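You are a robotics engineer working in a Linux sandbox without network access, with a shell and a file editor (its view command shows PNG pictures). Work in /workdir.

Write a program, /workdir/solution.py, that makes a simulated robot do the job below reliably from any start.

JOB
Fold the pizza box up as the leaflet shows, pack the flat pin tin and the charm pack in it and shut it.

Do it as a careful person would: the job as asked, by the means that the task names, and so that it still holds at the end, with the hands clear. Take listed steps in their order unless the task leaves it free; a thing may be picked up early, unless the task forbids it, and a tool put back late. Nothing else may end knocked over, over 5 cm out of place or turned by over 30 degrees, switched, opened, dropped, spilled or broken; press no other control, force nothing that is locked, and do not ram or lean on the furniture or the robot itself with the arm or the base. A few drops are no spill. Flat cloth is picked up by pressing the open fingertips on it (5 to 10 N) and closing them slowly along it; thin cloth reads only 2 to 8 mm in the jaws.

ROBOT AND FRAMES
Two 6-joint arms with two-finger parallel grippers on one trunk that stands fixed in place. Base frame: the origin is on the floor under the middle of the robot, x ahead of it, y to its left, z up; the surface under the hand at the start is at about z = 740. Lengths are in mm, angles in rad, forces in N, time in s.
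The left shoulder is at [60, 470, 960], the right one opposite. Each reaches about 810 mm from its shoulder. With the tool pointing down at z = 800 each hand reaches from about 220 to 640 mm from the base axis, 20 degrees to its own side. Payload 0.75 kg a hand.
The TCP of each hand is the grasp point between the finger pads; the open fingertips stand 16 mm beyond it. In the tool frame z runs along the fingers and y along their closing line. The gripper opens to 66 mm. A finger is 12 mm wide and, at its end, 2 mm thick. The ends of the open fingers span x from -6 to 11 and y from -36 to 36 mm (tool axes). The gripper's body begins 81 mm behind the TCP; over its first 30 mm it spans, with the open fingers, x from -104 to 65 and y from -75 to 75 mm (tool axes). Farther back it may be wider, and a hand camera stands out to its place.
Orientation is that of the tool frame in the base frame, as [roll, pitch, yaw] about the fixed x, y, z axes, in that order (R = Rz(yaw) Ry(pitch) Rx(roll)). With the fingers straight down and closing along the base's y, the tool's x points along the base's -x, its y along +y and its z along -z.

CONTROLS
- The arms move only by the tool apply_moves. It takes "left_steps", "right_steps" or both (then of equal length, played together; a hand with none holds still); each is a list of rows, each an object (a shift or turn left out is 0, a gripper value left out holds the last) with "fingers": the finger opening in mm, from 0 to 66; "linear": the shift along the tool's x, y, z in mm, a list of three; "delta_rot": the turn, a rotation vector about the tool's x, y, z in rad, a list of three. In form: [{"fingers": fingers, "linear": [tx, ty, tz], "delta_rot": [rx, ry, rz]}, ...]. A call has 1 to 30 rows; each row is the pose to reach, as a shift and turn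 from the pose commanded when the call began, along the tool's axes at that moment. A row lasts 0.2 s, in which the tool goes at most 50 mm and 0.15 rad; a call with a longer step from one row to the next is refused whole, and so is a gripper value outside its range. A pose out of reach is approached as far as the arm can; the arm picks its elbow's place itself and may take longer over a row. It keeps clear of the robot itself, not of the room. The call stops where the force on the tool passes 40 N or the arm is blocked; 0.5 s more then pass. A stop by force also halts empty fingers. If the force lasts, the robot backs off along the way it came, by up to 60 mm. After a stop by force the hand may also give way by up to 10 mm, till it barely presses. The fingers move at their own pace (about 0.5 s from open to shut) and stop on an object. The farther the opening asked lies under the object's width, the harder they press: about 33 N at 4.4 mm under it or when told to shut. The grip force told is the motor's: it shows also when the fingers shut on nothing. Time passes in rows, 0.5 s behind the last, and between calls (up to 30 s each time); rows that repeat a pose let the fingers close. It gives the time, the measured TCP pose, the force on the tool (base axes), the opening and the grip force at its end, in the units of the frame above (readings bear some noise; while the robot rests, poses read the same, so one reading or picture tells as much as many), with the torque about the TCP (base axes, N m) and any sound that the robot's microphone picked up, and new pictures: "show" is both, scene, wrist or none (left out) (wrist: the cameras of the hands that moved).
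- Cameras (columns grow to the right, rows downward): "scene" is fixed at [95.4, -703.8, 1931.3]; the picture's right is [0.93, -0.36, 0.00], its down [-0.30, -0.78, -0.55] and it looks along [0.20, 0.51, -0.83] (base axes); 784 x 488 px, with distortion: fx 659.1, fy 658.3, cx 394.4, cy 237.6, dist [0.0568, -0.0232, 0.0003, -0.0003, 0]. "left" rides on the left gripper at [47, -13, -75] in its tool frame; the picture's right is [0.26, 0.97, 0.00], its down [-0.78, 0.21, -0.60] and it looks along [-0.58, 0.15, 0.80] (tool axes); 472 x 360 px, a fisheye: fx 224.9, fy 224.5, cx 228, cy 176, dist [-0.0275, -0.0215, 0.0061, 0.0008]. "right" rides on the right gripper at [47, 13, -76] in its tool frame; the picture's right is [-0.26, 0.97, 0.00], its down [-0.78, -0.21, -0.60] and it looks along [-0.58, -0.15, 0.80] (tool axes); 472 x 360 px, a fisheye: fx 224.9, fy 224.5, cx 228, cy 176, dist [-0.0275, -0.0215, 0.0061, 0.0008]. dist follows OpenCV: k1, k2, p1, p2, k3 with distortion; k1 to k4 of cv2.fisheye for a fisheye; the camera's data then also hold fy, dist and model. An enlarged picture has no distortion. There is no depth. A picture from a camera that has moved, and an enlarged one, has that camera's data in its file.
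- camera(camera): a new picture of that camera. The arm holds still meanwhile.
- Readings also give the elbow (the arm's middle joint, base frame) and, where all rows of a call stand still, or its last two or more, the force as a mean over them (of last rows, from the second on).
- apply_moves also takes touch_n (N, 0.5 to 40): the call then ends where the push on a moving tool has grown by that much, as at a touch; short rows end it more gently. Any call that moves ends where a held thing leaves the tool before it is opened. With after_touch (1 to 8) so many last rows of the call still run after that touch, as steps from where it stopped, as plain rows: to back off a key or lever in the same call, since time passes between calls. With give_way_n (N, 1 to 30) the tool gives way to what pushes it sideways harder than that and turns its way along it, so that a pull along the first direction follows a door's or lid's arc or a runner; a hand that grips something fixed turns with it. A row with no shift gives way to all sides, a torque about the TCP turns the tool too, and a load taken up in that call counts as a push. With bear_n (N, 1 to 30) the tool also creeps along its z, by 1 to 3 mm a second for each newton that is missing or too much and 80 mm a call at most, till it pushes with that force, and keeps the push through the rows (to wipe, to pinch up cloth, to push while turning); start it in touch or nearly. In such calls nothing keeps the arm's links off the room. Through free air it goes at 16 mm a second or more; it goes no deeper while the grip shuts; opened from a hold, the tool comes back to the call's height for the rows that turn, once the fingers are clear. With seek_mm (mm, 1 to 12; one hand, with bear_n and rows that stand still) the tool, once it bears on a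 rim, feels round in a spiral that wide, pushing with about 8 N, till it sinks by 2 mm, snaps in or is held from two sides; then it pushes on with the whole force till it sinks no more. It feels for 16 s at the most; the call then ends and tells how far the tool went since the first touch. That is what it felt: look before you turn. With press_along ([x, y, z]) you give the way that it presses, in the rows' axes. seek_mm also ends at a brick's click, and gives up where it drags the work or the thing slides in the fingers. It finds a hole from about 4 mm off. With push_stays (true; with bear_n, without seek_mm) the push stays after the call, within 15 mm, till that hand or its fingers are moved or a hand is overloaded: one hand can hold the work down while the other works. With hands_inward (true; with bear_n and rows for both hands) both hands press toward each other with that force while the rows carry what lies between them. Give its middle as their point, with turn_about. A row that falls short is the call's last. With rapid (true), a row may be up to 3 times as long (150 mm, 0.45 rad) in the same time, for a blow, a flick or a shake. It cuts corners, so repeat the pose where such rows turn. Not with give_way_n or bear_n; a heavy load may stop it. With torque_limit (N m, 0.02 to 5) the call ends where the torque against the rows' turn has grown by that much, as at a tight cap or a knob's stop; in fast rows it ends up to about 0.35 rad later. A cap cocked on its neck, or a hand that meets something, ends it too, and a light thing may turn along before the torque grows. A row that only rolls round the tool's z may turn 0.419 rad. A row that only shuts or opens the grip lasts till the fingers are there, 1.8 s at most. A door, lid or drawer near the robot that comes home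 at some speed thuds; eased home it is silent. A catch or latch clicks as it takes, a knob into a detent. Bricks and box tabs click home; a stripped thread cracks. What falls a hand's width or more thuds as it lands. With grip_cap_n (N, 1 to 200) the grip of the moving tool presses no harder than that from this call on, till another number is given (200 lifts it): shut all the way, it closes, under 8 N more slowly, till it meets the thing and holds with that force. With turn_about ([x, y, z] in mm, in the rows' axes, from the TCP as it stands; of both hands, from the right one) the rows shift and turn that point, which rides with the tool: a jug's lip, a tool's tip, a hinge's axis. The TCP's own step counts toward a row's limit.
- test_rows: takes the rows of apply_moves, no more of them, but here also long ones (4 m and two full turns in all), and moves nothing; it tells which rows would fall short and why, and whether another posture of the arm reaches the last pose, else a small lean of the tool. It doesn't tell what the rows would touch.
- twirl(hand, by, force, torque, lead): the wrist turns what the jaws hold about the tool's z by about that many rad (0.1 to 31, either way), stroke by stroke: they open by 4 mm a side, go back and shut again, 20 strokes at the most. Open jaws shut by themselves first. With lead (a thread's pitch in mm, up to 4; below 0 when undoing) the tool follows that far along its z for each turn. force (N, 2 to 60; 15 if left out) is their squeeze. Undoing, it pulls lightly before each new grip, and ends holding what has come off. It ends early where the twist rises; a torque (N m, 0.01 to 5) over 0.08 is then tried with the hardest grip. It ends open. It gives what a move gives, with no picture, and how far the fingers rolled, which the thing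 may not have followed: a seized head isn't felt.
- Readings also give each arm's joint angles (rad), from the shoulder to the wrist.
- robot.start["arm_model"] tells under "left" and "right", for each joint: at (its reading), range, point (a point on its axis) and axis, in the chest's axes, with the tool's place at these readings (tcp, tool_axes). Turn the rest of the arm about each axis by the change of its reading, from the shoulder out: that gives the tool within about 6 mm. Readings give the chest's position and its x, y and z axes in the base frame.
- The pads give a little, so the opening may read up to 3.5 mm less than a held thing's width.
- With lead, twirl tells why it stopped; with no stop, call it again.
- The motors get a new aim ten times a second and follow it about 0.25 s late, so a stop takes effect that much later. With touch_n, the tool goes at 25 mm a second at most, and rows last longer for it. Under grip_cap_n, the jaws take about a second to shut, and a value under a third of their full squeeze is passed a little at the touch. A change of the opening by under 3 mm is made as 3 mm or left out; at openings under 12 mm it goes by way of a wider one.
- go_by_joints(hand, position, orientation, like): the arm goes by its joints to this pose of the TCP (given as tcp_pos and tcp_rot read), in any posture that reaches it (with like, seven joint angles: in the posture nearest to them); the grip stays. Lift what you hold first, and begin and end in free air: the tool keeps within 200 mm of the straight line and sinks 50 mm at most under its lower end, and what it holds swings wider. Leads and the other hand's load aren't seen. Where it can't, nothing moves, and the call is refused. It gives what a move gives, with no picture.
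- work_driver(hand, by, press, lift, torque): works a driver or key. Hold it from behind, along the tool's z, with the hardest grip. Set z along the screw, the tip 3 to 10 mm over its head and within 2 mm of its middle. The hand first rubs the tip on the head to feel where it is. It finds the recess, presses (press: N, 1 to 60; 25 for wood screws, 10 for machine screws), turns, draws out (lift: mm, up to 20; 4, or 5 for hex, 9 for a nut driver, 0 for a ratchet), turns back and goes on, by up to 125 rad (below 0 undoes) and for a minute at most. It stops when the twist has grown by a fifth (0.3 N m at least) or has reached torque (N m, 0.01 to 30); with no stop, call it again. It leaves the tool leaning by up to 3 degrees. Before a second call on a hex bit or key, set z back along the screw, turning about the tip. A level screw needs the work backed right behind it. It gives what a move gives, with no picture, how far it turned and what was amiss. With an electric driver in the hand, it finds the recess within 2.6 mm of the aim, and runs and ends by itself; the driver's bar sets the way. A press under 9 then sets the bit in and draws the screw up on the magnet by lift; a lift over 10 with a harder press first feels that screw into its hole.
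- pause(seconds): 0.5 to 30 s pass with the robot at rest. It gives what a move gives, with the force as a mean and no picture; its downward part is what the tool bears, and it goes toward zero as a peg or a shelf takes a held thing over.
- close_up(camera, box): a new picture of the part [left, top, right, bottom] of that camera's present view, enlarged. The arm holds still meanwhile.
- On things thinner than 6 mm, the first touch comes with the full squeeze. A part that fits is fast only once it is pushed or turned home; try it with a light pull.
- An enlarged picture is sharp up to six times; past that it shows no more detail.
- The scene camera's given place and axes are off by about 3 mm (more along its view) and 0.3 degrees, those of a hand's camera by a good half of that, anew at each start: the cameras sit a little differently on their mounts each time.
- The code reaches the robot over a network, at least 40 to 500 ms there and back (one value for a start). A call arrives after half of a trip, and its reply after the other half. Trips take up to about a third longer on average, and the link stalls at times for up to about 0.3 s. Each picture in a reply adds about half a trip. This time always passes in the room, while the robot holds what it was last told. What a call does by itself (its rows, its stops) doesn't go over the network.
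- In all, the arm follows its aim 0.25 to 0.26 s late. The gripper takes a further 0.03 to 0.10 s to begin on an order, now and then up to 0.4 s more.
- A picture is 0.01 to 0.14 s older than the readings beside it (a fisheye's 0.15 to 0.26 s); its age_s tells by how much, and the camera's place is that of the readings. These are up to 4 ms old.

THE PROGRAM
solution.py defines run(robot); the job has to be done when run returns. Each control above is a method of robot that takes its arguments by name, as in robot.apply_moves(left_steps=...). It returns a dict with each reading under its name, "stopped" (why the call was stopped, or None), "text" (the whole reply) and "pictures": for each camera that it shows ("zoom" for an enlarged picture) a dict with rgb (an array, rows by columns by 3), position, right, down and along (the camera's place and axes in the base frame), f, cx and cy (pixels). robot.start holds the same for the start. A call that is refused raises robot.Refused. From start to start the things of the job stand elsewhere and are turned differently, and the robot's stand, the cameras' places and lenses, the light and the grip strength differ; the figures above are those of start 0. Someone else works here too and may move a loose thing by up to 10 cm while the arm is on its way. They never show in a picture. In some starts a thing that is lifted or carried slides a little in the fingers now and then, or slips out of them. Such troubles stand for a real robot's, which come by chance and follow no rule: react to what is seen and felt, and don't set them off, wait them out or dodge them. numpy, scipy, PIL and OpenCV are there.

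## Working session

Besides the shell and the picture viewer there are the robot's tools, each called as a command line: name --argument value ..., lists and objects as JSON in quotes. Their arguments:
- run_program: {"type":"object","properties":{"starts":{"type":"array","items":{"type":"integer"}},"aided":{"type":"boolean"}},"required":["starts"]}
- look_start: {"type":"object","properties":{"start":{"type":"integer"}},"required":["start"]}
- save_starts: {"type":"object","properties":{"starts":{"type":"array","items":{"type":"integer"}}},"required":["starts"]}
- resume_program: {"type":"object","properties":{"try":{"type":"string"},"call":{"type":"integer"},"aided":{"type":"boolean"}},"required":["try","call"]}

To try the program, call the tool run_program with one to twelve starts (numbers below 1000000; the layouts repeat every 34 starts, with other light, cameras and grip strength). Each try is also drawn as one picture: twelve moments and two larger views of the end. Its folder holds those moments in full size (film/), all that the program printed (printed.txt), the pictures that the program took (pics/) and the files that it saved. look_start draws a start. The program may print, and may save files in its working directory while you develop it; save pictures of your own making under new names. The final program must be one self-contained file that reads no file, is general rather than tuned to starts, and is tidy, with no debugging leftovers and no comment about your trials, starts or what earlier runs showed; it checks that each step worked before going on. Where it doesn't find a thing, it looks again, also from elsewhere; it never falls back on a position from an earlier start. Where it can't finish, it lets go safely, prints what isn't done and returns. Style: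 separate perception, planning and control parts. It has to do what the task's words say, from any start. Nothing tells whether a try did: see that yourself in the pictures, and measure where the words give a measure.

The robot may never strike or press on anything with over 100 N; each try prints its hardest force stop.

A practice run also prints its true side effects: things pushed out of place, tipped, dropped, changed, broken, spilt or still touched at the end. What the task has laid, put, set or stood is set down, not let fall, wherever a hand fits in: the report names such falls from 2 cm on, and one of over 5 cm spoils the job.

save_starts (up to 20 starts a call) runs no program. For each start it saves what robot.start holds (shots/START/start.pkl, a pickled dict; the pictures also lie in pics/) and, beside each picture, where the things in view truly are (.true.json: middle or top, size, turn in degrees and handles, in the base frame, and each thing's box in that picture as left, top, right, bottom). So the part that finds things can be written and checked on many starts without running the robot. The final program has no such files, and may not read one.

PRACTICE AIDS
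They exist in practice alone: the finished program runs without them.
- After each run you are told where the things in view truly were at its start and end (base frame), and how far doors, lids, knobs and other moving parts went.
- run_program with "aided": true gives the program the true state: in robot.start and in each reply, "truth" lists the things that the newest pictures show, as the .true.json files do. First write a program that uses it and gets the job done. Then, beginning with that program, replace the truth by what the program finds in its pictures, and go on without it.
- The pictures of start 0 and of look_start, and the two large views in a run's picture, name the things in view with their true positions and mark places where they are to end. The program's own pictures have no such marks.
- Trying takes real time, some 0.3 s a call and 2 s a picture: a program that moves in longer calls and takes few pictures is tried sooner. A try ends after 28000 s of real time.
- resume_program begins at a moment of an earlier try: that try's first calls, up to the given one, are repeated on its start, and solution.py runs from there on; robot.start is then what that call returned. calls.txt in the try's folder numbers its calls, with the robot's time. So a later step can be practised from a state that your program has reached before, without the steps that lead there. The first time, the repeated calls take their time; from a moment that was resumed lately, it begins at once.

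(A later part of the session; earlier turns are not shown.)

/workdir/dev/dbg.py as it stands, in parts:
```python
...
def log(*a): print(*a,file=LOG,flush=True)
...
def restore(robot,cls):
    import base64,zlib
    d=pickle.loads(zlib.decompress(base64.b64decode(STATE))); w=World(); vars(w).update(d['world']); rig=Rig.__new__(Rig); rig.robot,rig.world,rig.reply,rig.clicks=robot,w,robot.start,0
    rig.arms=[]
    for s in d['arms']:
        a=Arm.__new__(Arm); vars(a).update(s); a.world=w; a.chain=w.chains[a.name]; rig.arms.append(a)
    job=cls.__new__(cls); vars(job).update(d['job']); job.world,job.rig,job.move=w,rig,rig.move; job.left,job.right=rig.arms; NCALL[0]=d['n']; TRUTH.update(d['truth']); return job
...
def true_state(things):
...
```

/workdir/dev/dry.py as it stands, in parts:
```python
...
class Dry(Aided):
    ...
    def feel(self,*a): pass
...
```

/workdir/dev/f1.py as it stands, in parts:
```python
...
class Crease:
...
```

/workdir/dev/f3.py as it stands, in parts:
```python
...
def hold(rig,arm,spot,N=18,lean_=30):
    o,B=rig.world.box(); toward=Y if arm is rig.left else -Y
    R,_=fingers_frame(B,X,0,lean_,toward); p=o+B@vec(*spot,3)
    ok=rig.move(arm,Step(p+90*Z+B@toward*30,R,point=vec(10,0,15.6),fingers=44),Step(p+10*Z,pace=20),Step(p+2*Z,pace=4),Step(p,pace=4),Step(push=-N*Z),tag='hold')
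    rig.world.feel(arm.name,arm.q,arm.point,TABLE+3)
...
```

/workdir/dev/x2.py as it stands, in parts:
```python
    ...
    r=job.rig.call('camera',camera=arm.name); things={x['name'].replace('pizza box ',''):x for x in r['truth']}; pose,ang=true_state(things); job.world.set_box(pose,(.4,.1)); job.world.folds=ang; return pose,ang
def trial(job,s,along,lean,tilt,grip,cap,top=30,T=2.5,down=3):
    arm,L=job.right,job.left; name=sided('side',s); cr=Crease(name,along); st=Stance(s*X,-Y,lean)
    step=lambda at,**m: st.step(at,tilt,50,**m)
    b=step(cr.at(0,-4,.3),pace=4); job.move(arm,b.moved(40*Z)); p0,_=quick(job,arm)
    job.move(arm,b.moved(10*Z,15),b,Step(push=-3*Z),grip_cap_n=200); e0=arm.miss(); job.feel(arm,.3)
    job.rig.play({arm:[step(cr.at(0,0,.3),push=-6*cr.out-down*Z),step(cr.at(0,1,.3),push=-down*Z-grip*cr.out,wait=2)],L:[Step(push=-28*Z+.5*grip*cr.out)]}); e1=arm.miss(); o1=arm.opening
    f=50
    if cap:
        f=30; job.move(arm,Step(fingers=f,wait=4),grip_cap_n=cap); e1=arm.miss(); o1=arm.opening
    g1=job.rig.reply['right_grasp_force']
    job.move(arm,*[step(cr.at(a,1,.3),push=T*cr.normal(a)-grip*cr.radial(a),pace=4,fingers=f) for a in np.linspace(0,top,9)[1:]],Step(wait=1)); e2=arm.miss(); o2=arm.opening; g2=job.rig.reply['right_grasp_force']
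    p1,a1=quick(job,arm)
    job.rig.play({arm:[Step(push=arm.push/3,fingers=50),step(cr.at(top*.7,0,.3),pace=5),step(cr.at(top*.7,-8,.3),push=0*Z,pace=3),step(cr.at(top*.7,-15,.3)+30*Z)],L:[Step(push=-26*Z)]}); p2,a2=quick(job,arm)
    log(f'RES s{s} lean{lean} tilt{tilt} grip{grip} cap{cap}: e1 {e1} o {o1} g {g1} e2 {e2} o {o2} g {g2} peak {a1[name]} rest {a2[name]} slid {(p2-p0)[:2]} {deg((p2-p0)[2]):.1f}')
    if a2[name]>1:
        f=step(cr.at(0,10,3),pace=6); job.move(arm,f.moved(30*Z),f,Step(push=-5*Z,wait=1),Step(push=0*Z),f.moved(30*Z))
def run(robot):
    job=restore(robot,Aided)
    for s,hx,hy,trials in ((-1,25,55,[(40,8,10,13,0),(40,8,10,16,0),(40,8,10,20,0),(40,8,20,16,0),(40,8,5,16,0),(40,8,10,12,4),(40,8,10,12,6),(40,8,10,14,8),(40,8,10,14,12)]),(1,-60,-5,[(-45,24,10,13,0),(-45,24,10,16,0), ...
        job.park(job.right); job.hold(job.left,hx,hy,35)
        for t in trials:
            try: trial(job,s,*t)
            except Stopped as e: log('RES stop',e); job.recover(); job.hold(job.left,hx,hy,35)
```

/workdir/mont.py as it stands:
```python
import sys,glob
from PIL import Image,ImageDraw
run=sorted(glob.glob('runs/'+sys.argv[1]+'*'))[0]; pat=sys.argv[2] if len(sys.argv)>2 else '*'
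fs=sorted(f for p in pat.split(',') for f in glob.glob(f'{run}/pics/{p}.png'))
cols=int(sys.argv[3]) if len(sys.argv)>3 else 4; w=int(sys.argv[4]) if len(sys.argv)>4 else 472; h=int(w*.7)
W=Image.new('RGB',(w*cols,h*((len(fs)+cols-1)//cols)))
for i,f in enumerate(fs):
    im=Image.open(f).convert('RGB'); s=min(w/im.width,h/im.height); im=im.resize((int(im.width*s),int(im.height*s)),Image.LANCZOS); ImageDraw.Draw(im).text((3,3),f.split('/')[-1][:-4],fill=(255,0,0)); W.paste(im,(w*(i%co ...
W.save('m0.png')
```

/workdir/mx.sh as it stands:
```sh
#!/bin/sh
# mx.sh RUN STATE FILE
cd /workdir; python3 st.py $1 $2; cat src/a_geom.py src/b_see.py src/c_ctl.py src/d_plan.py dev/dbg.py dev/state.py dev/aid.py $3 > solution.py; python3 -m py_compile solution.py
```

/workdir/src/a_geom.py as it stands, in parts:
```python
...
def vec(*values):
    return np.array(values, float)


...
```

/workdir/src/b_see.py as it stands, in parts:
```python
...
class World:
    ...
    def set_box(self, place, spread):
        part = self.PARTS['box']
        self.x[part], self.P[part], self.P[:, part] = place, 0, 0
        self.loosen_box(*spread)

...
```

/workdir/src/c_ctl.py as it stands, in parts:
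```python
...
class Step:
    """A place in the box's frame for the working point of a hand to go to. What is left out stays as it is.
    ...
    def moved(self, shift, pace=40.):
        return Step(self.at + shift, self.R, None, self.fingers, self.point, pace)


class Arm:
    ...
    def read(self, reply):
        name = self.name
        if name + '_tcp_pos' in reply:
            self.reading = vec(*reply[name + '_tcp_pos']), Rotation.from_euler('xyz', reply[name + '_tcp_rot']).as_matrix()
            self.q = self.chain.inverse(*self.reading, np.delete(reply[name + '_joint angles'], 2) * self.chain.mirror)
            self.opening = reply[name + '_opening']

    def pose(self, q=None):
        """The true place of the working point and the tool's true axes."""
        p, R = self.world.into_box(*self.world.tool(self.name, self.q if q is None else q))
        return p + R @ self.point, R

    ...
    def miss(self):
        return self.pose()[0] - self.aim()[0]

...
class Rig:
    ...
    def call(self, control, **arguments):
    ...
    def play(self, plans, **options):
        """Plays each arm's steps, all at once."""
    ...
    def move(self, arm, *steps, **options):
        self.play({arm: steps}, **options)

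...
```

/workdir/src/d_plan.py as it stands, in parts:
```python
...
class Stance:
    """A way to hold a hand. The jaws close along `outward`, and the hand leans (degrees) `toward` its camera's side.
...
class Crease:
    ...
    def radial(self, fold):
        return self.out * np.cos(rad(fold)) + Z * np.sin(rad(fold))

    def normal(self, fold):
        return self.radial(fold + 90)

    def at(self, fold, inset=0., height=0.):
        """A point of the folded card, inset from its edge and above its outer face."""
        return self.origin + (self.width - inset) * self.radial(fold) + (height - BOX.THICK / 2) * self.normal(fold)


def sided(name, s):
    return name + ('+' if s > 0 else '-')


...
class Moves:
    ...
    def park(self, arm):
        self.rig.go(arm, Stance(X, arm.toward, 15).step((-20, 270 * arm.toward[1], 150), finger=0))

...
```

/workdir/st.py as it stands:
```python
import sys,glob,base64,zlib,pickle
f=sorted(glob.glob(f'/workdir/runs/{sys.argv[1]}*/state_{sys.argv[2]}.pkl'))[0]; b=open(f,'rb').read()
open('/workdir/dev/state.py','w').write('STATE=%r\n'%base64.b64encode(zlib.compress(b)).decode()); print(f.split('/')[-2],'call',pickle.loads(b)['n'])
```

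```bash
cd /workdir && cat > dev/x3.py <<'EOF'
def quick(job,arm):
    r=job.rig.call('camera',camera=arm.name); things={x['name'].replace('pizza box ',''):x for x in r['truth']}; pose,ang=true_state(things); job.world.set_box(pose,(.4,.1)); job.world.folds=ang; return pose,ang
def trial(job,s,along,lean,tilt,grip,edge=10,zoom=False):
    arm,L=job.right,job.left; name=sided('side',s); cr=Crease(name,along); st=Stance(s*X,-Y,lean,edge)
    step=lambda at,**m: st.step(at,tilt,50,**m)
    b=step(cr.at(0,-4,.3),pace=4); job.move(arm,b.moved(40*Z)); p0,_=quick(job,arm)
    job.move(arm,b.moved(10*Z,15),b,Step(push=-3*Z),grip_cap_n=200); e0=arm.miss(); job.feel(arm,.3)
    job.rig.play({arm:[step(cr.at(0,0,.3),push=-6*cr.out-3*Z),step(cr.at(0,1,.3),push=-3*Z-grip*cr.out,wait=2)],L:[Step(push=-28*Z+.5*grip*cr.out)]})
    log('RES',s,along,lean,tilt,grip,e0)
    def rep(t):
        p,a=quick(job,arm); r=job.rig.reply; log('RES  ',t,arm.pose()[0],'o',arm.opening,'g',r['right_grasp_force'],'F',vec(*r['right_wrist_force']).round(),'fold',a[name])
    rep('load')
    if zoom: job.rig.call('close_up',camera='right',box=[240,110,360,200] if arm.point[1]>0 else [130,110,250,200])
    for up in (0,1.5,3):
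        job.move(arm,Step(push=up*Z-grip*cr.out)); rep(f'push{up}')
    for a in (1,2,4,7):
        job.move(arm,step(cr.at(a,1,.3))); rep(f'a{a}')
    job.rig.play({arm:[step(cr.at(7,-8,.3),push=0*Z,pace=3),step(cr.at(7,-15,.3)+30*Z)],L:[Step(push=-26*Z)]})
def run(robot):
    job=restore(robot,Aided)
    job.park(job.right); job.hold(job.left,25,55,35)
    for t in ((40,8,10,13,10,True),(-40,8,10,13),(-40,-8,10,13,0)):
        trial(job,-1,*t)
EOF
./mx.sh 061 place1 dev/x3.py
```

```text
061_start22 call 31
```

resume_program --try "061_start22" --call 31 --aided true

```text
start 22: the program crashed; ended at 72 s after 10 calls; force stops 0; side effects: swap box is still touched; swap box right side is still touched; picture: runs/065_start22/film.png
truly, at the start (base frame, mm): pizza box middle [440.0, -40.0, 741.0], turned -180.0 degrees; flat pin tin middle [493.0, 300.0, 756.0], turned -125.0 degrees; pizza box inside top [440.0, -42.0, 743.0], turned -180.0 degrees; charm pack middle [574.0, 252.0, 756.0], turned -116.0 degrees; pizza box inner wall middle [440.0, 136.0, 741.0], turned to 0.0 degrees (shut 90.0, open 0.0); notions board middle [533.0, 276.0, 744.0], turned -121.0 degrees; pizza box wall top middle [440.0, 109.0, 741.0], turned to -0.0 degrees (shut 90.0, open 0.0); pizza box right side middle [324.0, -40.0, 741.0], turned to 0.0 degrees (shut 90.0, open 0.0); pizza box right back ear middle [324.0, -161.0, 741.0], turned to 0.0 degrees (shut 90.0, open 0.0); pizza box front wall middle [440.0, 81.0, 741.0], turned to -0.0 degrees (shut 90.0, open 0.0); pizza box back wall middle [440.0, -162.0, 741.0], turned to -0.0 degrees (shut 90.0, open 0.0); pizza box right front ear middle [324.0, 82.0, 741.0], turned to -0.0 degrees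 (shut 90.0, open 0.0); pizza box left front ear middle [556.0, 82.0, 741.0], turned to -0.0 degrees (shut 90.0, open 0.0); pizza box right lid wing middle [334.0, -281.0, 741.0], turned to 0.0 degrees (shut 90.0, open 0.0); pizza box lid middle [440.0, -278.0, 741.0], turned to 0.0 degrees (shut 90.0, open 0.0); pizza box left side middle [556.0, -40.0, 741.0], turned to 0.0 degrees (shut 90.0, open 0.0)
truly, at the end (base frame, mm): pizza box middle [412.0, -104.0, 741.0], turned 178.0 degrees; flat pin tin middle [493.0, 300.0, 756.0], turned -125.0 degrees; pizza box inside top [412.0, -106.0, 743.0], turned 178.0 degrees; charm pack middle [574.0, 252.0, 756.0], turned -116.0 degrees; pizza box right side middle [296.0, -101.0, 741.0], turned to -0.0 degrees (shut 90.0, open 0.0); pizza box front wall middle [415.0, 17.0, 742.0], turned to 0.0 degrees (shut 90.0, open 0.0); pizza box right front ear middle [300.0, 22.0, 742.0], turned to 0.0 degrees (shut 90.0, open 0.0); pizza box wall top middle [416.0, 45.0, 742.0], turned to 0.0 degrees (shut 90.0, open 0.0); pizza box left side middle [528.0, -107.0, 742.0], turned to 0.0 degrees (shut 90.0, open 0.0); pizza box left front ear middle [531.0, 15.0, 742.0], turned to 0.0 degrees (shut 90.0, open 0.0); pizza box inner wall middle [417.0, 73.0, 742.0], turned to 0.0 degrees (shut 90.0, open 0.0); pizza box right back ear middle [293.0, -222.0, 742.0], turned to 0.0 degrees (shut 90.0, open 0.0); pizza box back wall middle [409.0, -225.0, 741.0], turned to 0.0 degrees (shut 90.0, open 0.0); pizza box left back ear middle [525.0, -228.0, 742.0], turned to 0.0 degrees (shut 90.0, open 0.0); pizza box right lid wing middle [300.0, -342.0, 742.0], turned to 0.1 degrees (shut 90.0, open 0.0); pizza box lid middle [406.0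, -341.0, 741.0], turned to -0.0 degrees (shut 90.0, open 0.0)
truly, parts that move: pizza box inner wall turns from 90 (shut) to 0 (open) degrees: 0 at the start, 0 to 0 on the way, 0 at the end; pizza box wall top turns from 90 (shut) to 0 (open) degrees: -0 at the start, -0 to -0 on the way, 0 at the end; pizza box right side turns from 90 (shut) to 0 (open) degrees: 0 at the start, 0 to 0 on the way, -0 at the end; pizza box right back ear turns from 90 (shut) to 0 (open) degrees: 0 at the start, 0 to 0 on the way, 0 at the end; pizza box front wall turns from 90 (shut) to 0 (open) degrees: -0 at the start, -0 to -0 on the way, 0 at the end; pizza box back wall turns from 90 (shut) to 0 (open) degrees: -0 at the start, -0 to -0 on the way, 0 at the end; pizza box right front ear turns from 90 (shut) to 0 (open) degrees: -0 at the start, -0 to -0 on the way, 0 at the end; pizza box left front ear turns from 90 (shut) to 0 (open) degrees: -0 at the start, -0 to -0 on the way, 0 at the end
Traceback (most recent call last):
  File "solution.py", line 1259, in run
    trial(job,-1,*t)
    ~~~~~^^^^^^^^^^^
  File "solution.py", line 1248, in trial
    rep('load')
    ~~~^^^^^^^^
  File "solution.py", line 1247, in rep
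    p,a=quick(job,arm); r=job.rig.reply; log('RES  ',t,arm.pose()[0],'o',arm.opening,'g',r['right_grasp_force'],'F',vec(*r['right_wrist_force']).round(),'fold',a[name])
                                                                                         ~^^^^^^^^^^^^^^^^^^^^^
KeyError: 'right_grasp_force'
```

```bash
cd /workdir && grep RES runs/065*/log.txt | cut -c1-190; ls runs/065*/pics | head -20; tail -3 runs/065*/printed.txt
```

```text
RES -1 40 8 10 13 [-1.4 -1.1 -0.3]
040_right.json
040_right.png
044_scene.json
044_scene.png
045_left.json
045_left.png
049_right.json
049_right.png
052_right.json
052_right.png
    p,a=quick(job,arm); r=job.rig.reply; log('RES  ',t,arm.pose()[0],'o',arm.opening,'g',r['right_grasp_force'],'F',vec(*r['right_wrist_force']).round(),'fold',a[name])
                                                                                         ~^^^^^^^^^^^^^^^^^^^^^
KeyError: 'right_grasp_force'
```

```bash
cd /workdir && sed -i "s/p,a=quick(job,arm); r=job.rig.reply;/r=job.rig.reply; p,a=quick(job,arm);/" dev/x3.py && ./mx.sh 061 place1 dev/x3.py; python3 mont.py 065 '052_right.png,045_left.png' 2 700
```

```text
061_start22 call 31Traceback (most recent call last):
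    fh = fp.fileno()
         ^^^^^^^^^
AttributeError: '_idat' object has no attribute 'fileno'

During handling of the above exception, another exception occurred:

Traceback (most recent call last):
  File "/workdir/mont.py", line 9, in <module>
    W.save('m0.png')
    ~~~~~~^^^^^^^^^^
ValueError: cannot write empty image
```

View /workdir/m0.png

resume_program --try "061_start22" --call 31 --aided true

```text
start 22: the program ran to its end; ended at 127 s after 66 calls; force stops 0; side effects: swap box is still touched; picture: runs/066_start22/film.png
truly, at the start (base frame, mm): pizza box middle [440.0, -40.0, 741.0], turned -180.0 degrees; flat pin tin middle [493.0, 300.0, 756.0], turned -125.0 degrees; pizza box inside top [440.0, -42.0, 743.0], turned -180.0 degrees; charm pack middle [574.0, 252.0, 756.0], turned -116.0 degrees; pizza box inner wall middle [440.0, 136.0, 741.0], turned to 0.0 degrees (shut 90.0, open 0.0); notions board middle [533.0, 276.0, 744.0], turned -121.0 degrees; pizza box wall top middle [440.0, 109.0, 741.0], turned to -0.0 degrees (shut 90.0, open 0.0); pizza box right side middle [324.0, -40.0, 741.0], turned to 0.0 degrees (shut 90.0, open 0.0); pizza box right back ear middle [324.0, -161.0, 741.0], turned to 0.0 degrees (shut 90.0, open 0.0); pizza box front wall middle [440.0, 81.0, 741.0], turned to -0.0 degrees (shut 90.0, open 0.0); pizza box back wall middle [440.0, -162.0, 741.0], turned to -0.0 degrees (shut 90.0, open 0.0); pizza box right front ear middle [324.0, 82.0, 741.0], turned to -0.0 degrees (shut 90.0, open 0.0); pizza box left front ear middle [556.0, 82.0, 741.0], turned to -0.0 degrees (shut 90.0, open 0.0); pizza box right lid wing middle [334.0, -281.0, 741.0], turned to 0.0 degrees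 (shut 90.0, open 0.0); pizza box lid middle [440.0, -278.0, 741.0], turned to 0.0 degrees (shut 90.0, open 0.0); pizza box left side middle [556.0, -40.0, 741.0], turned to 0.0 degrees (shut 90.0, open 0.0)
truly, at the end (base frame, mm): pizza box middle [414.0, -104.0, 741.0], turned 179.0 degrees; flat pin tin middle [493.0, 300.0, 756.0], turned -125.0 degrees; pizza box inside top [414.0, -106.0, 743.0], turned 179.0 degrees; charm pack middle [574.0, 252.0, 756.0], turned -116.0 degrees; pizza box right side middle [298.0, -102.0, 742.0], turned to 0.4 degrees (shut 90.0, open 0.0); pizza box front wall middle [416.0, 17.0, 742.0], turned to 0.0 degrees (shut 90.0, open 0.0); pizza box right back ear middle [296.0, -222.0, 742.0], turned to 0.0 degrees (shut 90.0, open 0.0); pizza box wall top middle [417.0, 45.0, 742.0], turned to 0.0 degrees (shut 90.0, open 0.0); pizza box left side middle [530.0, -106.0, 742.0], turned to 0.0 degrees (shut 90.0, open 0.0); pizza box left front ear middle [532.0, 16.0, 742.0], turned to 0.0 degrees (shut 90.0, open 0.0); pizza box inner wall middle [417.0, 73.0, 742.0], turned to -0.0 degrees (shut 90.0, open 0.0); pizza box right front ear middle [300.0, 21.0, 742.0], turned to 0.0 degrees (shut 90.0, open 0.0); pizza box back wall middle [412.0, -225.0, 741.0], turned to 0.0 degrees (shut 90.0, open 0.0); pizza box left back ear middle [528.0, -227.0, 742.0], turned to 0.0 degrees (shut 90.0, open 0.0); pizza box right lid wing middle [303.0, -342.0, 742.0], turned to 0.1 degrees (shut 90.0, open 0.0); pizza box lid middle [409.0, -341.0, 741.0], turned to -0.0 degrees (shut 90.0, open 0.0)
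truly, parts that move: pizza box inner wall turns from 90 (shut) to 0 (open) degrees: 0 at the start, 0 to 0 on the way, -0 at the end; pizza box wall top turns from 90 (shut) to 0 (open) degrees: -0 at the start, -0 to -0 on the way, 0 at the end; pizza box right side turns from 90 (shut) to 0 (open) degrees: 0 at the start, 0 to 7.3 on the way, 0.4 at the end; pizza box right back ear turns from 90 (shut) to 0 (open) degrees: 0 at the start, 0 to 0 on the way, 0 at the end; pizza box front wall turns from 90 (shut) to 0 (open) degrees: -0 at the start, -0 to -0 on the way, 0 at the end; pizza box back wall turns from 90 (shut) to 0 (open) degrees: -0 at the start, -0 to -0 on the way, 0 at the end; pizza box right front ear turns from 90 (shut) to 0 (open) degrees: -0 at the start, -0 to -0 on the way, 0 at the end; pizza box left front ear turns from 90 (shut) to 0 (open) degrees: -0 at the start, -0 to -0 on the way, 0 at the end
```

```bash
cd /workdir && grep RES runs/066*/log.txt | cut -c1-190; ls runs/066*/pics | grep png | head -12; cat mont.py
```

```text
RES -1 40 8 10 13 [-1.4 -1.1 -0.3]
RES   load [-138.2   39.4    0.5] o 51.9 g 4.0 F [-15.  -9.   9.] fold -0.0
RES   push0 [-137.9   39.3    0.5] o 52.4 g 5.2 F [-18. -14.   5.] fold -0.0
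RES   push1.5 [-137.7   39.3    0.5] o 52.6 g 5.5 F [-19. -15.   4.] fold -0.0
RES   push3 [-137.8   39.4    0.5] o 52.8 g 6.2 F [-14.  -7.   6.] fold -0.0
RES   a1 [-138.    39.1    0.6] o 52.9 g 6.3 F [-16. -11.  -2.] fold 0.3
RES   a2 [-138.2   39.1    0.8] o 52.6 g 6.1 F [-13.  -4.  -7.] fold 0.4
RES   a4 [-137.4   39.2    2.9] o 52.9 g 6.2 F [ -9.   0. -10.] fold 3.2
RES   a7 [-137.6   39.2    6.1] o 52.9 g 6.4 F [-10.  -2. -10.] fold 6.5
RES -1 -40 8 10 13 [-0.8 -1.  -0.4]
RES   load [-138.5  -39.4    0.6] o 52.5 g 5.0 F [-15.  -9.   8.] fold 0.2
RES   push0 [-138.3  -39.4    0.6] o 52.6 g 5.6 F [-19. -12.   6.] fold 0.2
RES   push1.5 [-138.3  -39.4    0.6] o 52.8 g 5.4 F [-18. -12.   6.] fold 0.3
RES   push3 [-138.3  -39.4    0.6] o 52.6 g 5.5 F [-18. -12.   6.] fold 0.2
RES   a1 [-138.3  -39.5    0.5] o 52.6 g 5.0 F [-12.  -2.  -7.] fold 0.3
RES   a2 [-138.7  -39.2    2.3] o 52.9 g 6.1 F [-10.   0. -11.] fold 2.4
RES   a4 [-138.6  -39.1    4.5] o 52.8 g 5.2 F [-11.  -2. -11.] fold 4.9
RES   a7 [-138.2  -39.4    6.4] o 52.8 g 5.6 F [-12.  -2. -11.] fold 7.3
RES -1 -40 -8 10 13 [-1.5  0.5  0.7]
RES   load [-138.8  -39.6    0.9] o 52.6 g 5.2 F [-19. -11.   7.] fold 0.2
RES   push0 [-138.7  -39.8    0.9] o 52.9 g 5.5 F [-16.  -6.   7.] fold 0.2
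RES   push1.5 [-138.6  -39.8    0.9] o 52.9 g 5.7 F [-19. -10.   7.] fold 0.2
RES   push3 [-138.6  -39.8    0.9] o 52.9 g 5.5 F [-19. -11.   5.] fold 0.2
RES   a1 [-139.   -39.3    1.1] o 52.8 g 5.8 F [-16.  -8.  -4.] fold 0.4
RES   a2 [-138.6  -39.5    2.7] o 53.5 g 6.9 F [ -7.  10. -10.] fold 2.3
RES   a4 [-138.3  -39.6    3.4] o 53.5 g 6.4 F [ -6.   8. -10.] fold 3.4
RES   a7 [-138.2  -39.5    6.4] o 53.2 g 6.1 F [ -6.   9. -10.] fold 6.7
040_right.png
044_scene.png
045_left.png
049_right.png
052_right.png
054_zoom.png
056_right.png
058_right.png
060_right.png
063_right.png
065_right.png
067_right.png
import sys,glob
from PIL import Image,ImageDraw
run=sorted(glob.glob('runs/'+sys.argv[1]+'*'))[0]; pat=sys.argv[2] if len(sys.argv)>2 else '*'
fs=sorted(f for p in pat.split(',') for f in glob.glob(f'{run}/pics/{p}.png'))
cols=int(sys.argv[3]) if len(sys.argv)>3 else 4; w=int(sys.argv[4]) if len(sys.argv)>4 else 472; h=int(w*.7)
W=Image.new('RGB',(w*cols,h*((len(fs)+cols-1)//cols)))
for i,f in enumerate(fs):
    im=Image.open(f).convert('RGB'); s=min(w/im.width,h/im.height); im=im.resize((int(im.width*s),int(im.height*s)),Image.LANCZOS); ImageDraw.Draw(im).text((3,3),f.split('/')[-1][:-4],fill=(255,0,0)); W.paste(im,(w*(i%cols),h*(i//cols)))
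W.save('m0.png')
```

```bash
cd /workdir && python3 - <<'EOF'
s=open('dev/x2.py').read()
s=s.replace("for a in np.linspace(0,top,9)[1:]]","for a in top*np.linspace(0,1,N)**2.2]").replace("top=30,T=2.5,down=3","N=16,top=32,T=2.5,down=3")
i=s.index("    for s,hx,hy,trials in"); j=s.index("        job.park(job.right)")
s=s[:i]+"    for s,hx,hy,trials in ((-1,25,55,[(40,8,10,13,0),(40,8,10,13,0,24),(0,8,10,13,0),(0,8,10,16,0),(0,8,10,13,6),(0,8,10,13,6,24),(-40,8,10,13,6),(0,16,10,14,7)]),(1,-50,-5,[(-45,24,10,13,0),(-45,24,10,13,6),(-70,12,10,13,6)])):\n"+s[j:]
s=s.replace("s{s} lean","s{s} al{along} N{N} lean")
open('dev/x2.py','w').write(s)
EOF
./mx.sh 061 place1 dev/x2.py
```

```text
061_start22 call 31
```

resume_program --try "061_start22" --call 31 --aided true

```text
start 22: the program ran to its end; ended at 292 s after 107 calls; force stops 0; side effects: swap box is still touched; picture: runs/067_start22/film.png
truly, at the start (base frame, mm): pizza box middle [440.0, -40.0, 741.0], turned -180.0 degrees; flat pin tin middle [493.0, 300.0, 756.0], turned -125.0 degrees; pizza box inside top [440.0, -42.0, 743.0], turned -180.0 degrees; charm pack middle [574.0, 252.0, 756.0], turned -116.0 degrees; pizza box inner wall middle [440.0, 136.0, 741.0], turned to 0.0 degrees (shut 90.0, open 0.0); notions board middle [533.0, 276.0, 744.0], turned -121.0 degrees; pizza box wall top middle [440.0, 109.0, 741.0], turned to -0.0 degrees (shut 90.0, open 0.0); pizza box right side middle [324.0, -40.0, 741.0], turned to 0.0 degrees (shut 90.0, open 0.0); pizza box right back ear middle [324.0, -161.0, 741.0], turned to 0.0 degrees (shut 90.0, open 0.0); pizza box front wall middle [440.0, 81.0, 741.0], turned to -0.0 degrees (shut 90.0, open 0.0); pizza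 box back wall middle [440.0, -162.0, 741.0], turned to -0.0 degrees (shut 90.0, open 0.0); pizza box right front ear middle [324.0, 82.0, 741.0], turned to -0.0 degrees (shut 90.0, open 0.0); pizza box left front ear middle [556.0, 82.0, 741.0], turned to -0.0 degrees (shut 90.0, open 0.0); pizza box right lid wing middle [334.0, -281.0, 741.0], turned to 0.0 degrees (shut 90.0, open 0.0); pizza box lid middle [440.0, -278.0, 741.0], turned to 0.0 degrees (shut 90.0, open 0.0); pizza box left side middle [556.0, -40.0, 741.0], turned to 0.0 degrees (shut 90.0, open 0.0)
truly, at the end (base frame, mm): pizza box middle [410.0, -108.0, 741.0], turned 177.0 degrees; flat pin tin middle [493.0, 300.0, 756.0], turned -125.0 degrees; pizza box inside top [409.0, -109.0, 743.0], turned 177.0 degrees; charm pack middle [574.0, 252.0, 756.0], turned -116.0 degrees; pizza box right side middle [293.0, -102.0, 742.0], turned to 0.0 degrees (shut 90.0, open 0.0); pizza box left back ear middle [519.0, -234.0, 745.0], turned to 0.0 degrees (shut 90.0, open 0.0); pizza box left side middle [525.0, -114.0, 745.0], turned to 8.6 degrees (shut 90.0, open 0.0); pizza box back wall middle [403.0, -229.0, 741.0], turned to 0.0 degrees (shut 90.0, open 0.0); pizza box right back ear middle [287.0, -222.0, 742.0], turned to 0.0 degrees (shut 90.0, open 0.0); pizza box front wall middle [416.0, 13.0, 742.0], turned to 0.0 degrees (shut 90.0, open 0.0); pizza box right front ear middle [300.0, 21.0, 742.0], turned to 0.0 degrees (shut 90.0, open 0.0); pizza box wall top middle [417.0, 41.0, 742.0], turned to 0.0 degrees (shut 90.0, open 0.0); pizza box left lid wing middle [503.0, -354.0, 742.0], turned to 0.0 degrees (shut 90.0, open 0.0); pizza box inner wall middle [419.0, 69.0, 742.0],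 turned to -0.0 degrees (shut 90.0, open 0.0); pizza box left front ear middle [531.0, 8.0, 745.0], turned to 0.0 degrees (shut 90.0, open 0.0); pizza box lid middle [397.0, -345.0, 742.0], turned to -0.0 degrees (shut 90.0, open 0.0)
truly, parts that move: pizza box inner wall turns from 90 (shut) to 0 (open) degrees: 0 at the start, 0 to 0 on the way, -0 at the end; pizza box wall top turns from 90 (shut) to 0 (open) degrees: -0 at the start, -0 to -0 on the way, 0 at the end; pizza box right side turns from 90 (shut) to 0 (open) degrees: 0 at the start, 0 to 0 on the way, 0 at the end; pizza box right back ear turns from 90 (shut) to 0 (open) degrees: 0 at the start, 0 to 0 on the way, 0 at the end; pizza box front wall turns from 90 (shut) to 0 (open) degrees: -0 at the start, -0 to -0 on the way, 0 at the end; pizza box back wall turns from 90 (shut) to 0 (open) degrees: -0 at the start, -0 to -0 on the way, 0 at the end; pizza box right front ear turns from 90 (shut) to 0 (open) degrees: -0 at the start, -0 to -0 on the way, 0 at the end; pizza box left front ear turns from 90 (shut) to 0 (open) degrees: -0 at the start, -0 to -0 on the way, 0 at the end
```

```bash
cd /workdir && grep RES runs/067*/log.txt | cut -c1-190
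```

```text
RES s-1 al40 N16 lean8 tilt10 grip13 cap0: e1 [ 1.5 -0.3  0.4] o 52.0 g 4.5 e2 [13.7 -5.8 -1.1] o 49.9 g 0.1 peak 0.0 rest 0.0 slid [ 0.1 -0.1] -0.1
RES s-1 al40 N24 lean8 tilt10 grip13 cap0: e1 [ 1.9 -0.2  0.3] o 52.0 g 3.8 e2 [14.1 -5.4 -1.1] o 49.9 g 0.1 peak 0.0 rest 0.0 slid [ 0.2 -0.2] 0.1
RES s-1 al0 N16 lean8 tilt10 grip13 cap0: e1 [1.6 0.2 0.2] o 52.4 g 4.3 e2 [11.4 -3.8 -0.2] o 49.9 g 0.0 peak 0.0 rest 0.0 slid [ 0.1 -0.1] 0.0
RES s-1 al0 N16 lean8 tilt10 grip16 cap0: e1 [ 1.8 -0.3  0.2] o 52.4 g 4.9 e2 [14.4 -4.4 -0.7] o 49.6 g 0.1 peak 0.0 rest 0.0 slid [ 0.2 -0.1] 0.1
RES s-1 al0 N16 lean8 tilt10 grip13 cap6: e1 [ 1.3 -0.   0.2] o 51.8 g 3.8 e2 [12.6 -3.2  1.1] o 31.8 g 0.1 peak 0.0 rest 0.0 slid [0. 0.] 0.0
RES s-1 al0 N24 lean8 tilt10 grip13 cap6: e1 [1.5 0.1 0.2] o 52.0 g 4.3 e2 [12.4 -2.9  1. ] o 30.6 g 0.0 peak 0.0 rest 0.0 slid [0.1 0. ] 0.0
RES s-1 al-40 N16 lean8 tilt10 grip13 cap6: e1 [ 1.6 -0.2  0.5] o 52.6 g 5.0 e2 [11.  -2.1  1.6] o 32.2 g 0.0 peak 0.0 rest 0.0 slid [ 0.3 -0.2] 0.2
RES s-1 al0 N16 lean16 tilt10 grip14 cap7: e1 [ 1.8 -0.3  0. ] o 52.4 g 7.1 e2 [13.6 -3.2  0.8] o 29.7 g 0.2 peak 0.0 rest 0.0 slid [0.1 0.1] -0.0
RES s1 al-45 N16 lean24 tilt10 grip13 cap0: e1 [-1.5  1.1  0.1] o 52.2 g 5.2 e2 [-2.4 -4.5 -6.2] o 53.1 g 7.6 peak 23.4 rest 6.8 slid [-2.8 -2.5] -1.3
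RES s1 al-45 N16 lean24 tilt10 grip13 cap6: e1 [-1.7 -0.8  0. ] o 51.6 g 3.2 e2 [-3.1 -2.  -4.8] o 52.6 g 6.0 peak 31.9 rest 13.7 slid [-0.5 -0.5] -0.3
RES s1 al-70 N16 lean12 tilt10 grip13 cap6: e1 [-2.9  1.6  0.5] o 52.4 g 5.4 e2 [-5.   0.6 -3. ] o 52.5 g 5.9 peak 36.5 rest 16.5 slid [-0.5 -0.8] -0.2
```

```bash
cd /workdir && python3 - <<'EOF'
s=open('dev/x3.py').read()
i=s.index("    if zoom:"); j=s.index("def run")
s=s[:i]+'''    for part in zoom:
        job.move(arm,*[step(cr.at(a,1,.3),push=2.5*cr.normal(a)-grip*cr.radial(a),pace=4) for a in part]); rep(f'a{part[-1]}')
    a=part[-1]*.7
    job.rig.play({arm:[Step(push=arm.push/3),step(cr.at(a,0,.3),pace=5),step(cr.at(a,-8,.3),push=0*Z,pace=3),step(cr.at(a,-15,.3)+30*Z)],L:[Step(push=-26*Z)]})
    f=step(cr.at(0,10,3),pace=6); job.move(arm,f.moved(30*Z),f,Step(push=-5*Z,wait=1),Step(push=0*Z),f.moved(30*Z))
def run(robot):
    job=restore(robot,Aided)
    job.park(job.right); job.hold(job.left,25,55,35)
    for parts in ([[0],[1],[2],[4],[7],[10],[14],[18],[23],[28],[33]],[[0,.4,.9,1.7,2.9,4.3],[6,8,10],[13,16,20]],[[0],[1],[2],[4],[6,8,10,13,16,20,24,28,32]]):
        trial(job,-1,0,8,10,13,10,parts)
'''
open('dev/x3.py','w').write(s)
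EOF
./mx.sh 061 place1 dev/x3.py
```

```text
061_start22 call 31
```

resume_program --try "061_start22" --call 31 --aided true

```text
start 22: the program ran to its end; ended at 139 s after 64 calls; force stops 0; side effects: swap box is still touched; picture: runs/068_start22/film.png
truly, at the start (base frame, mm): pizza box middle [440.0, -40.0, 741.0], turned -180.0 degrees; flat pin tin middle [493.0, 300.0, 756.0], turned -125.0 degrees; pizza box inside top [440.0, -42.0, 743.0], turned -180.0 degrees; charm pack middle [574.0, 252.0, 756.0], turned -116.0 degrees; pizza box inner wall middle [440.0, 136.0, 741.0], turned to 0.0 degrees (shut 90.0, open 0.0); notions board middle [533.0, 276.0, 744.0], turned -121.0 degrees; pizza box wall top middle [440.0, 109.0, 741.0], turned to -0.0 degrees (shut 90.0, open 0.0); pizza box right side middle [324.0, -40.0, 741.0], turned to 0.0 degrees (shut 90.0, open 0.0); pizza box right back ear middle [324.0, -161.0, 741.0], turned to 0.0 degrees (shut 90.0, open 0.0); pizza box front wall middle [440.0, 81.0, 741.0], turned to -0.0 degrees (shut 90.0, open 0.0); pizza box back wall middle [440.0, -162.0, 741.0], turned to -0.0 degrees (shut 90.0, open 0.0); pizza box right front ear middle [324.0, 82.0, 741.0], turned to -0.0 degrees (shut 90.0, open 0.0); pizza box left front ear middle [556.0, 82.0, 741.0], turned to -0.0 degrees (shut 90.0, open 0.0); pizza box right lid wing middle [334.0, -281.0, 741.0], turned to 0.0 degrees (shut 90.0, open 0.0); pizza box lid middle [440.0, -278.0, 741.0], turned to 0.0 degrees (shut 90.0, open 0.0); pizza box left side middle [556.0, -40.0, 741.0], turned to 0.0 degrees (shut 90.0, open 0.0)
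truly, at the end (base frame, mm): pizza box middle [413.0, -104.0, 741.0], turned 179.0 degrees; flat pin tin middle [493.0, 300.0, 756.0], turned -125.0 degrees; pizza box inside top [413.0, -106.0, 743.0], turned 179.0 degrees; charm pack middle [574.0, 252.0, 756.0], turned -116.0 degrees; pizza box right side middle [297.0, -101.0, 741.0], turned to -0.0 degrees (shut 90.0, open 0.0); pizza box front wall middle [416.0, 17.0, 741.0], turned to 0.0 degrees (shut 90.0, open 0.0); pizza box wall top middle [417.0, 45.0, 742.0], turned to 0.0 degrees (shut 90.0, open 0.0); pizza box left side middle [529.0, -107.0, 741.0], turned to 0.0 degrees (shut 90.0, open 0.0); pizza box left front ear middle [532.0, 15.0, 742.0], turned to 0.0 degrees (shut 90.0, open 0.0); pizza box inner wall middle [417.0, 72.0, 742.0], turned to -0.0 degrees (shut 90.0, open 0.0); pizza box right front ear middle [300.0, 21.0, 742.0], turned to 0.0 degrees (shut 90.0, open 0.0); pizza box right back ear middle [294.0, -222.0, 742.0], turned to 0.0 degrees (shut 90.0, open 0.0); pizza box back wall middle [410.0, -225.0, 741.0], turned to 0.0 degrees (shut 90.0, open 0.0); pizza box left back ear middle [526.0, -228.0, 742.0], turned to 0.0 degrees (shut 90.0, open 0.0); pizza box right lid wing middle [300.0, -342.0, 742.0], turned to 0.1 degrees (shut 90.0, open 0.0); pizza box lid middle [407.0, -341.0, 741.0], turned to -0.0 degrees (shut 90.0, open 0.0)
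truly, parts that move: pizza box inner wall turns from 90 (shut) to 0 (open) degrees: 0 at the start, 0 to 0 on the way, -0 at the end; pizza box wall top turns from 90 (shut) to 0 (open) degrees: -0 at the start, -0 to -0 on the way, 0 at the end; pizza box right side turns from 90 (shut) to 0 (open) degrees: 0 at the start, 0 to 12.6 on the way, -0 at the end; pizza box right back ear turns from 90 (shut) to 0 (open) degrees: 0 at the start, 0 to 0 on the way, 0 at the end; pizza box front wall turns from 90 (shut) to 0 (open) degrees: -0 at the start, -0 to -0 on the way, 0 at the end; pizza box back wall turns from 90 (shut) to 0 (open) degrees: -0 at the start, -0 to -0 on the way, 0 at the end; pizza box right front ear turns from 90 (shut) to 0 (open) degrees: -0 at the start, -0 to -0 on the way, 0 at the end; pizza box left front ear turns from 90 (shut) to 0 (open) degrees: -0 at the start, -0 to -0 on the way, 0 at the end
```

```bash
cd /workdir && grep RES runs/068*/log.txt | cut -c1-190
```

```text
RES -1 0 8 10 13 [-0.8 -0.4 -0.4]
RES   load [-138.4    0.3    0.6] o 52.2 g 4.4 F [-17. -13.   6.] fold -0.0
RES   a0 [-138.     0.3    1. ] o 52.9 g 5.9 F [-14.  -5.   4.] fold 0.3
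RES   a1 [-138.2    0.2    0.9] o 52.6 g 5.5 F [-14.  -8.  -4.] fold 0.3
RES   a2 [-138.2    0.4    1.8] o 52.6 g 5.7 F [-11.  -3.  -9.] fold 2.3
RES   a4 [-138.1    0.2    3.2] o 52.5 g 5.2 F [-13.  -5. -12.] fold 3.2
RES   a7 [-138.1    0.4    4.8] o 52.6 g 5.3 F [-11.  -1. -10.] fold 5.1
RES   a10 [-137.9    0.1    6.6] o 52.6 g 5.4 F [ -9.  -1. -11.] fold 7.0
RES   a14 [-137.8    0.5    9.7] o 52.4 g 4.3 F [-11.  -2. -12.] fold 11.0
RES   a18 [-137.5    0.2   11.5] o 52.4 g 5.0 F [-11.   0. -12.] fold 12.6
RES   a23 [-124.3   -1.5   21.5] o 50.1 g 0.0 F [-1. -3. -8.] fold 0.0
RES   a28 [-122.4   -2.1   23.4] o 50.1 g 0.0 F [-1. -2. -9.] fold 0.0
RES   a33 [-121.    -2.8   25.9] o 50.1 g 0.1 F [-2. -2. -8.] fold 0.0
RES -1 0 8 10 13 [-1.   0.5 -0.1]
RES   load [-138.5   -0.3    0.5] o 52.2 g 4.2 F [-12.  -5.   7.] fold -0.0
RES   a4.3 [-138.4   -0.2    3.6] o 52.6 g 5.3 F [-11.  -2. -11.] fold 3.5
RES   a10 [-138.1   -0.3    6.6] o 52.5 g 5.4 F [ -9.   1. -11.] fold 7.2
RES   a20 [-124.3   -1.    20. ] o 50.1 g 0.0 F [-1. -2. -7.] fold -0.0
RES -1 0 8 10 13 [-0.5 -0.2  0. ]
RES   load [-138.4    0.3    0.8] o 52.2 g 4.6 F [-15.  -8.   6.] fold -0.0
RES   a0 [-138.2    0.3    0.9] o 52.8 g 6.0 F [-15. -10.   7.] fold -0.0
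RES   a1 [-138.2    0.4    0.8] o 52.6 g 6.5 F [-13.  -7.  -3.] fold -0.0
RES   a2 [-138.3    0.5    2.4] o 52.6 g 6.0 F [-12.  -4. -10.] fold 2.3
RES   a4 [-138.3    0.5    3.6] o 52.6 g 5.5 F [ -9.   1. -10.] fold 3.4
RES   a32 [-121.5   -3.    25.2] o 50.1 g 0.1 F [-1. -1. -7.] fold 0.0
```

```bash
cd /workdir && python3 - <<'EOF'
s=open('dev/x2.py').read()
s=s.replace("step=lambda at,**m: st.step(at,tilt,50,**m)","step=lambda at,a=0,**m: st.step(at,tilt-min(a*.8,18),50,**m)")
s=s.replace("step(cr.at(a,1,.3),push=T*cr.normal(a)","step(cr.at(a,1,.3),a,push=T*cr.normal(a)")
s=s.replace("step(cr.at(top*.7,0,.3),pace=5),step(cr.at(top*.7,-8,.3),push","step(cr.at(top*.7,0,.3),20,pace=5),step(cr.at(top*.7,-8,.3),20,push")
i=s.index("    for s,hx,hy,trials in"); j=s.index("        job.park(job.right)")
s=s[:i]+"    for s,hx,hy,trials in ((-1,50,55,[(-10,8,5,g,0) for g in (7,9,11,14,17)]),(1,-50,20,[(-55,16,5,g,0) for g in (6,8,10,13)])):\n"+s[j:]
open('dev/x2.py','w').write(s)
EOF
./mx.sh 061 place1 dev/x2.py
```

```text
061_start22 call 31
```

resume_program --try "061_start22" --call 31 --aided true

```text
start 22: the program ran to its end; ended at 237 s after 87 calls; force stops 0; side effects: swap box is still touched; picture: runs/069_start22/film.png
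truly, at the start (base frame, mm): pizza box middle [440.0, -40.0, 741.0], turned -180.0 degrees; flat pin tin middle [493.0, 300.0, 756.0], turned -125.0 degrees; pizza box inside top [440.0, -42.0, 743.0], turned -180.0 degrees; charm pack middle [574.0, 252.0, 756.0], turned -116.0 degrees; pizza box inner wall middle [440.0, 136.0, 741.0], turned to 0.0 degrees (shut 90.0, open 0.0); notions board middle [533.0, 276.0, 744.0], turned -121.0 degrees; pizza box wall top middle [440.0, 109.0, 741.0], turned to -0.0 degrees (shut 90.0, open 0.0); pizza box right side middle [324.0, -40.0, 741.0], turned to 0.0 degrees (shut 90.0, open 0.0); pizza box right back ear middle [324.0, -161.0, 741.0], turned to 0.0 degrees (shut 90.0, open 0.0); pizza box front wall middle [440.0, 81.0, 741.0], turned to -0.0 degrees (shut 90.0, open 0.0); pizza box back wall middle [440.0, -162.0, 741.0], turned to -0.0 degrees (shut 90.0, open 0.0); pizza box right front ear middle [324.0, 82.0, 741.0], turned to -0.0 degrees (shut 90.0, open 0.0); pizza box left front ear middle [556.0, 82.0, 741.0], turned to -0.0 degrees (shut 90.0, open 0.0); pizza box right lid wing middle [334.0, -281.0, 741.0], turned to 0.0 degrees (shut 90.0, open 0.0); pizza box lid middle [440.0, -278.0, 741.0], turned to 0.0 degrees (shut 90.0, open 0.0); pizza box left side middle [556.0, -40.0, 741.0], turned to 0.0 degrees (shut 90.0, open 0.0)
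truly, at the end (base frame, mm): pizza box middle [412.0, -111.0, 741.0], turned 177.0 degrees; flat pin tin middle [493.0, 300.0, 756.0], turned -125.0 degrees; pizza box inside top [412.0, -113.0, 743.0], turned 177.0 degrees; charm pack middle [574.0, 252.0, 756.0], turned -116.0 degrees; pizza box right side middle [296.0, -106.0, 745.0], turned to 7.6 degrees (shut 90.0, open 0.0); pizza box left side middle [527.0, -116.0, 745.0], turned to 9.0 degrees (shut 90.0, open 0.0); pizza box left back ear middle [522.0, -237.0, 745.0], turned to 0.0 degrees (shut 90.0, open 0.0); pizza box front wall middle [417.0, 10.0, 742.0], turned to 0.0 degrees (shut 90.0, open 0.0); pizza box right front ear middle [301.0, 16.0, 745.0], turned to 0.0 degrees (shut 90.0, open 0.0); pizza box wall top middle [418.0, 38.0, 742.0], turned to -0.0 degrees (shut 90.0, open 0.0); pizza box back wall middle [406.0, -232.0, 741.0], turned to 0.0 degrees (shut 90.0, open 0.0); pizza box right back ear middle [290.0, -226.0, 745.0], turned to 0.0 degrees (shut 90.0, open 0.0); pizza box inner wall middle [420.0, 65.0, 742.0], turned to -0.0 degrees (shut 90.0, open 0.0); pizza box left front ear middle [533.0, 6.0, 745.0], turned to 0.0 degrees (shut 90.0, open 0.0); pizza box left lid wing middle [507.0, -356.0, 742.0], turned to 0.0 degrees (shut 90.0, open 0.0); pizza box lid middle [401.0, -348.0, 742.0], turned to -0.0 degrees (shut 90.0, open 0.0)
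truly, parts that move: pizza box inner wall turns from 90 (shut) to 0 (open) degrees: 0 at the start, 0 to 0 on the way, -0 at the end; pizza box wall top turns from 90 (shut) to 0 (open) degrees: -0 at the start, -0 to -0 on the way, -0 at the end; pizza box right side turns from 90 (shut) to 0 (open) degrees: 0 at the start, 0 to 30.6 on the way, 7.6 at the end; pizza box right back ear turns from 90 (shut) to 0 (open) degrees: 0 at the start, 0 to 0 on the way, 0 at the end; pizza box front wall turns from 90 (shut) to 0 (open) degrees: -0 at the start, -0 to -0 on the way, 0 at the end; pizza box back wall turns from 90 (shut) to 0 (open) degrees: -0 at the start, -0 to -0 on the way, 0 at the end; pizza box right front ear turns from 90 (shut) to 0 (open) degrees: -0 at the start, -0 to -0 on the way, 0 at the end; pizza box left front ear turns from 90 (shut) to 0 (open) degrees: -0 at the start, -0 to -0 on the way, 0 at the end
```

```bash
cd /workdir && grep RES runs/069*/log.txt | cut -c1-190
```

```text
RES s-1 al-10 N16 lean8 tilt5 grip7 cap0: e1 [ 0.9 -0.6  0.3] o 51.4 g 2.7 e2 [11.5 -1.2  3.2] o 49.9 g 0.1 peak -0.0 rest -0.0 slid [-0.1  0. ] 0.0
RES s-1 al-10 N16 lean8 tilt5 grip9 cap0: e1 [ 1.4 -1.2  0.2] o 52.0 g 4.2 e2 [11.9 -4.2  0.1] o 49.9 g 0.0 peak 0.0 rest 0.0 slid [ 0.2 -0. ] -0.0
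RES s-1 al-10 N16 lean8 tilt5 grip11 cap0: e1 [ 1.1 -0.4  0.1] o 51.9 g 4.1 e2 [14.6 -5.2  0. ] o 49.9 g 0.1 peak 0.2 rest 0.2 slid [ 0.1 -0.2] 0.1
RES s-1 al-10 N16 lean8 tilt5 grip14 cap0: e1 [ 1.6 -1.2 -0.1] o 52.4 g 5.1 e2 [-0.  -3.6 -6.6] o 52.8 g 5.4 peak 23.5 rest 7.0 slid [ 1.4 -0.8] 0.7
RES s-1 al-10 N16 lean8 tilt5 grip17 cap0: e1 [ 2.5 -0.1  0.1] o 52.9 g 6.0 e2 [ 0.6 -0.8 -5.9] o 53.1 g 6.5 peak 30.6 rest 13.1 slid [ 0.8 -0.4] 0.4
RES s1 al-55 N16 lean16 tilt5 grip6 cap0: e1 [-0.5  1.2 -0.1] o 51.1 g 2.0 e2 [-9.5  2.8 -7.8] o 49.9 g 0.1 peak 0.0 rest 0.0 slid [-0.8 -0.8] -0.5
RES s1 al-55 N16 lean16 tilt5 grip8 cap0: e1 [-0.7  0.6  0.1] o 51.8 g 3.9 e2 [-1.7 -5.2 -6.4] o 52.2 g 4.9 peak 23.7 rest 6.7 slid [-2.1 -2.9] -1.4
RES s1 al-55 N16 lean16 tilt5 grip10 cap0: e1 [-1.  -1.2  0. ] o 51.4 g 3.3 e2 [-1.7 -2.  -3. ] o 52.5 g 5.1 peak 34.7 rest 14.5 slid [-0.2 -0.8] -0.3
RES s1 al-55 N16 lean16 tilt5 grip13 cap0: e1 [-1.6 -0.1  0.1] o 51.8 g 3.7 e2 [-3.2 -0.2 -2.2] o 52.9 g 6.1 peak 39.4 rest 18.3 slid [-0.1 -0.2] -0.0
```

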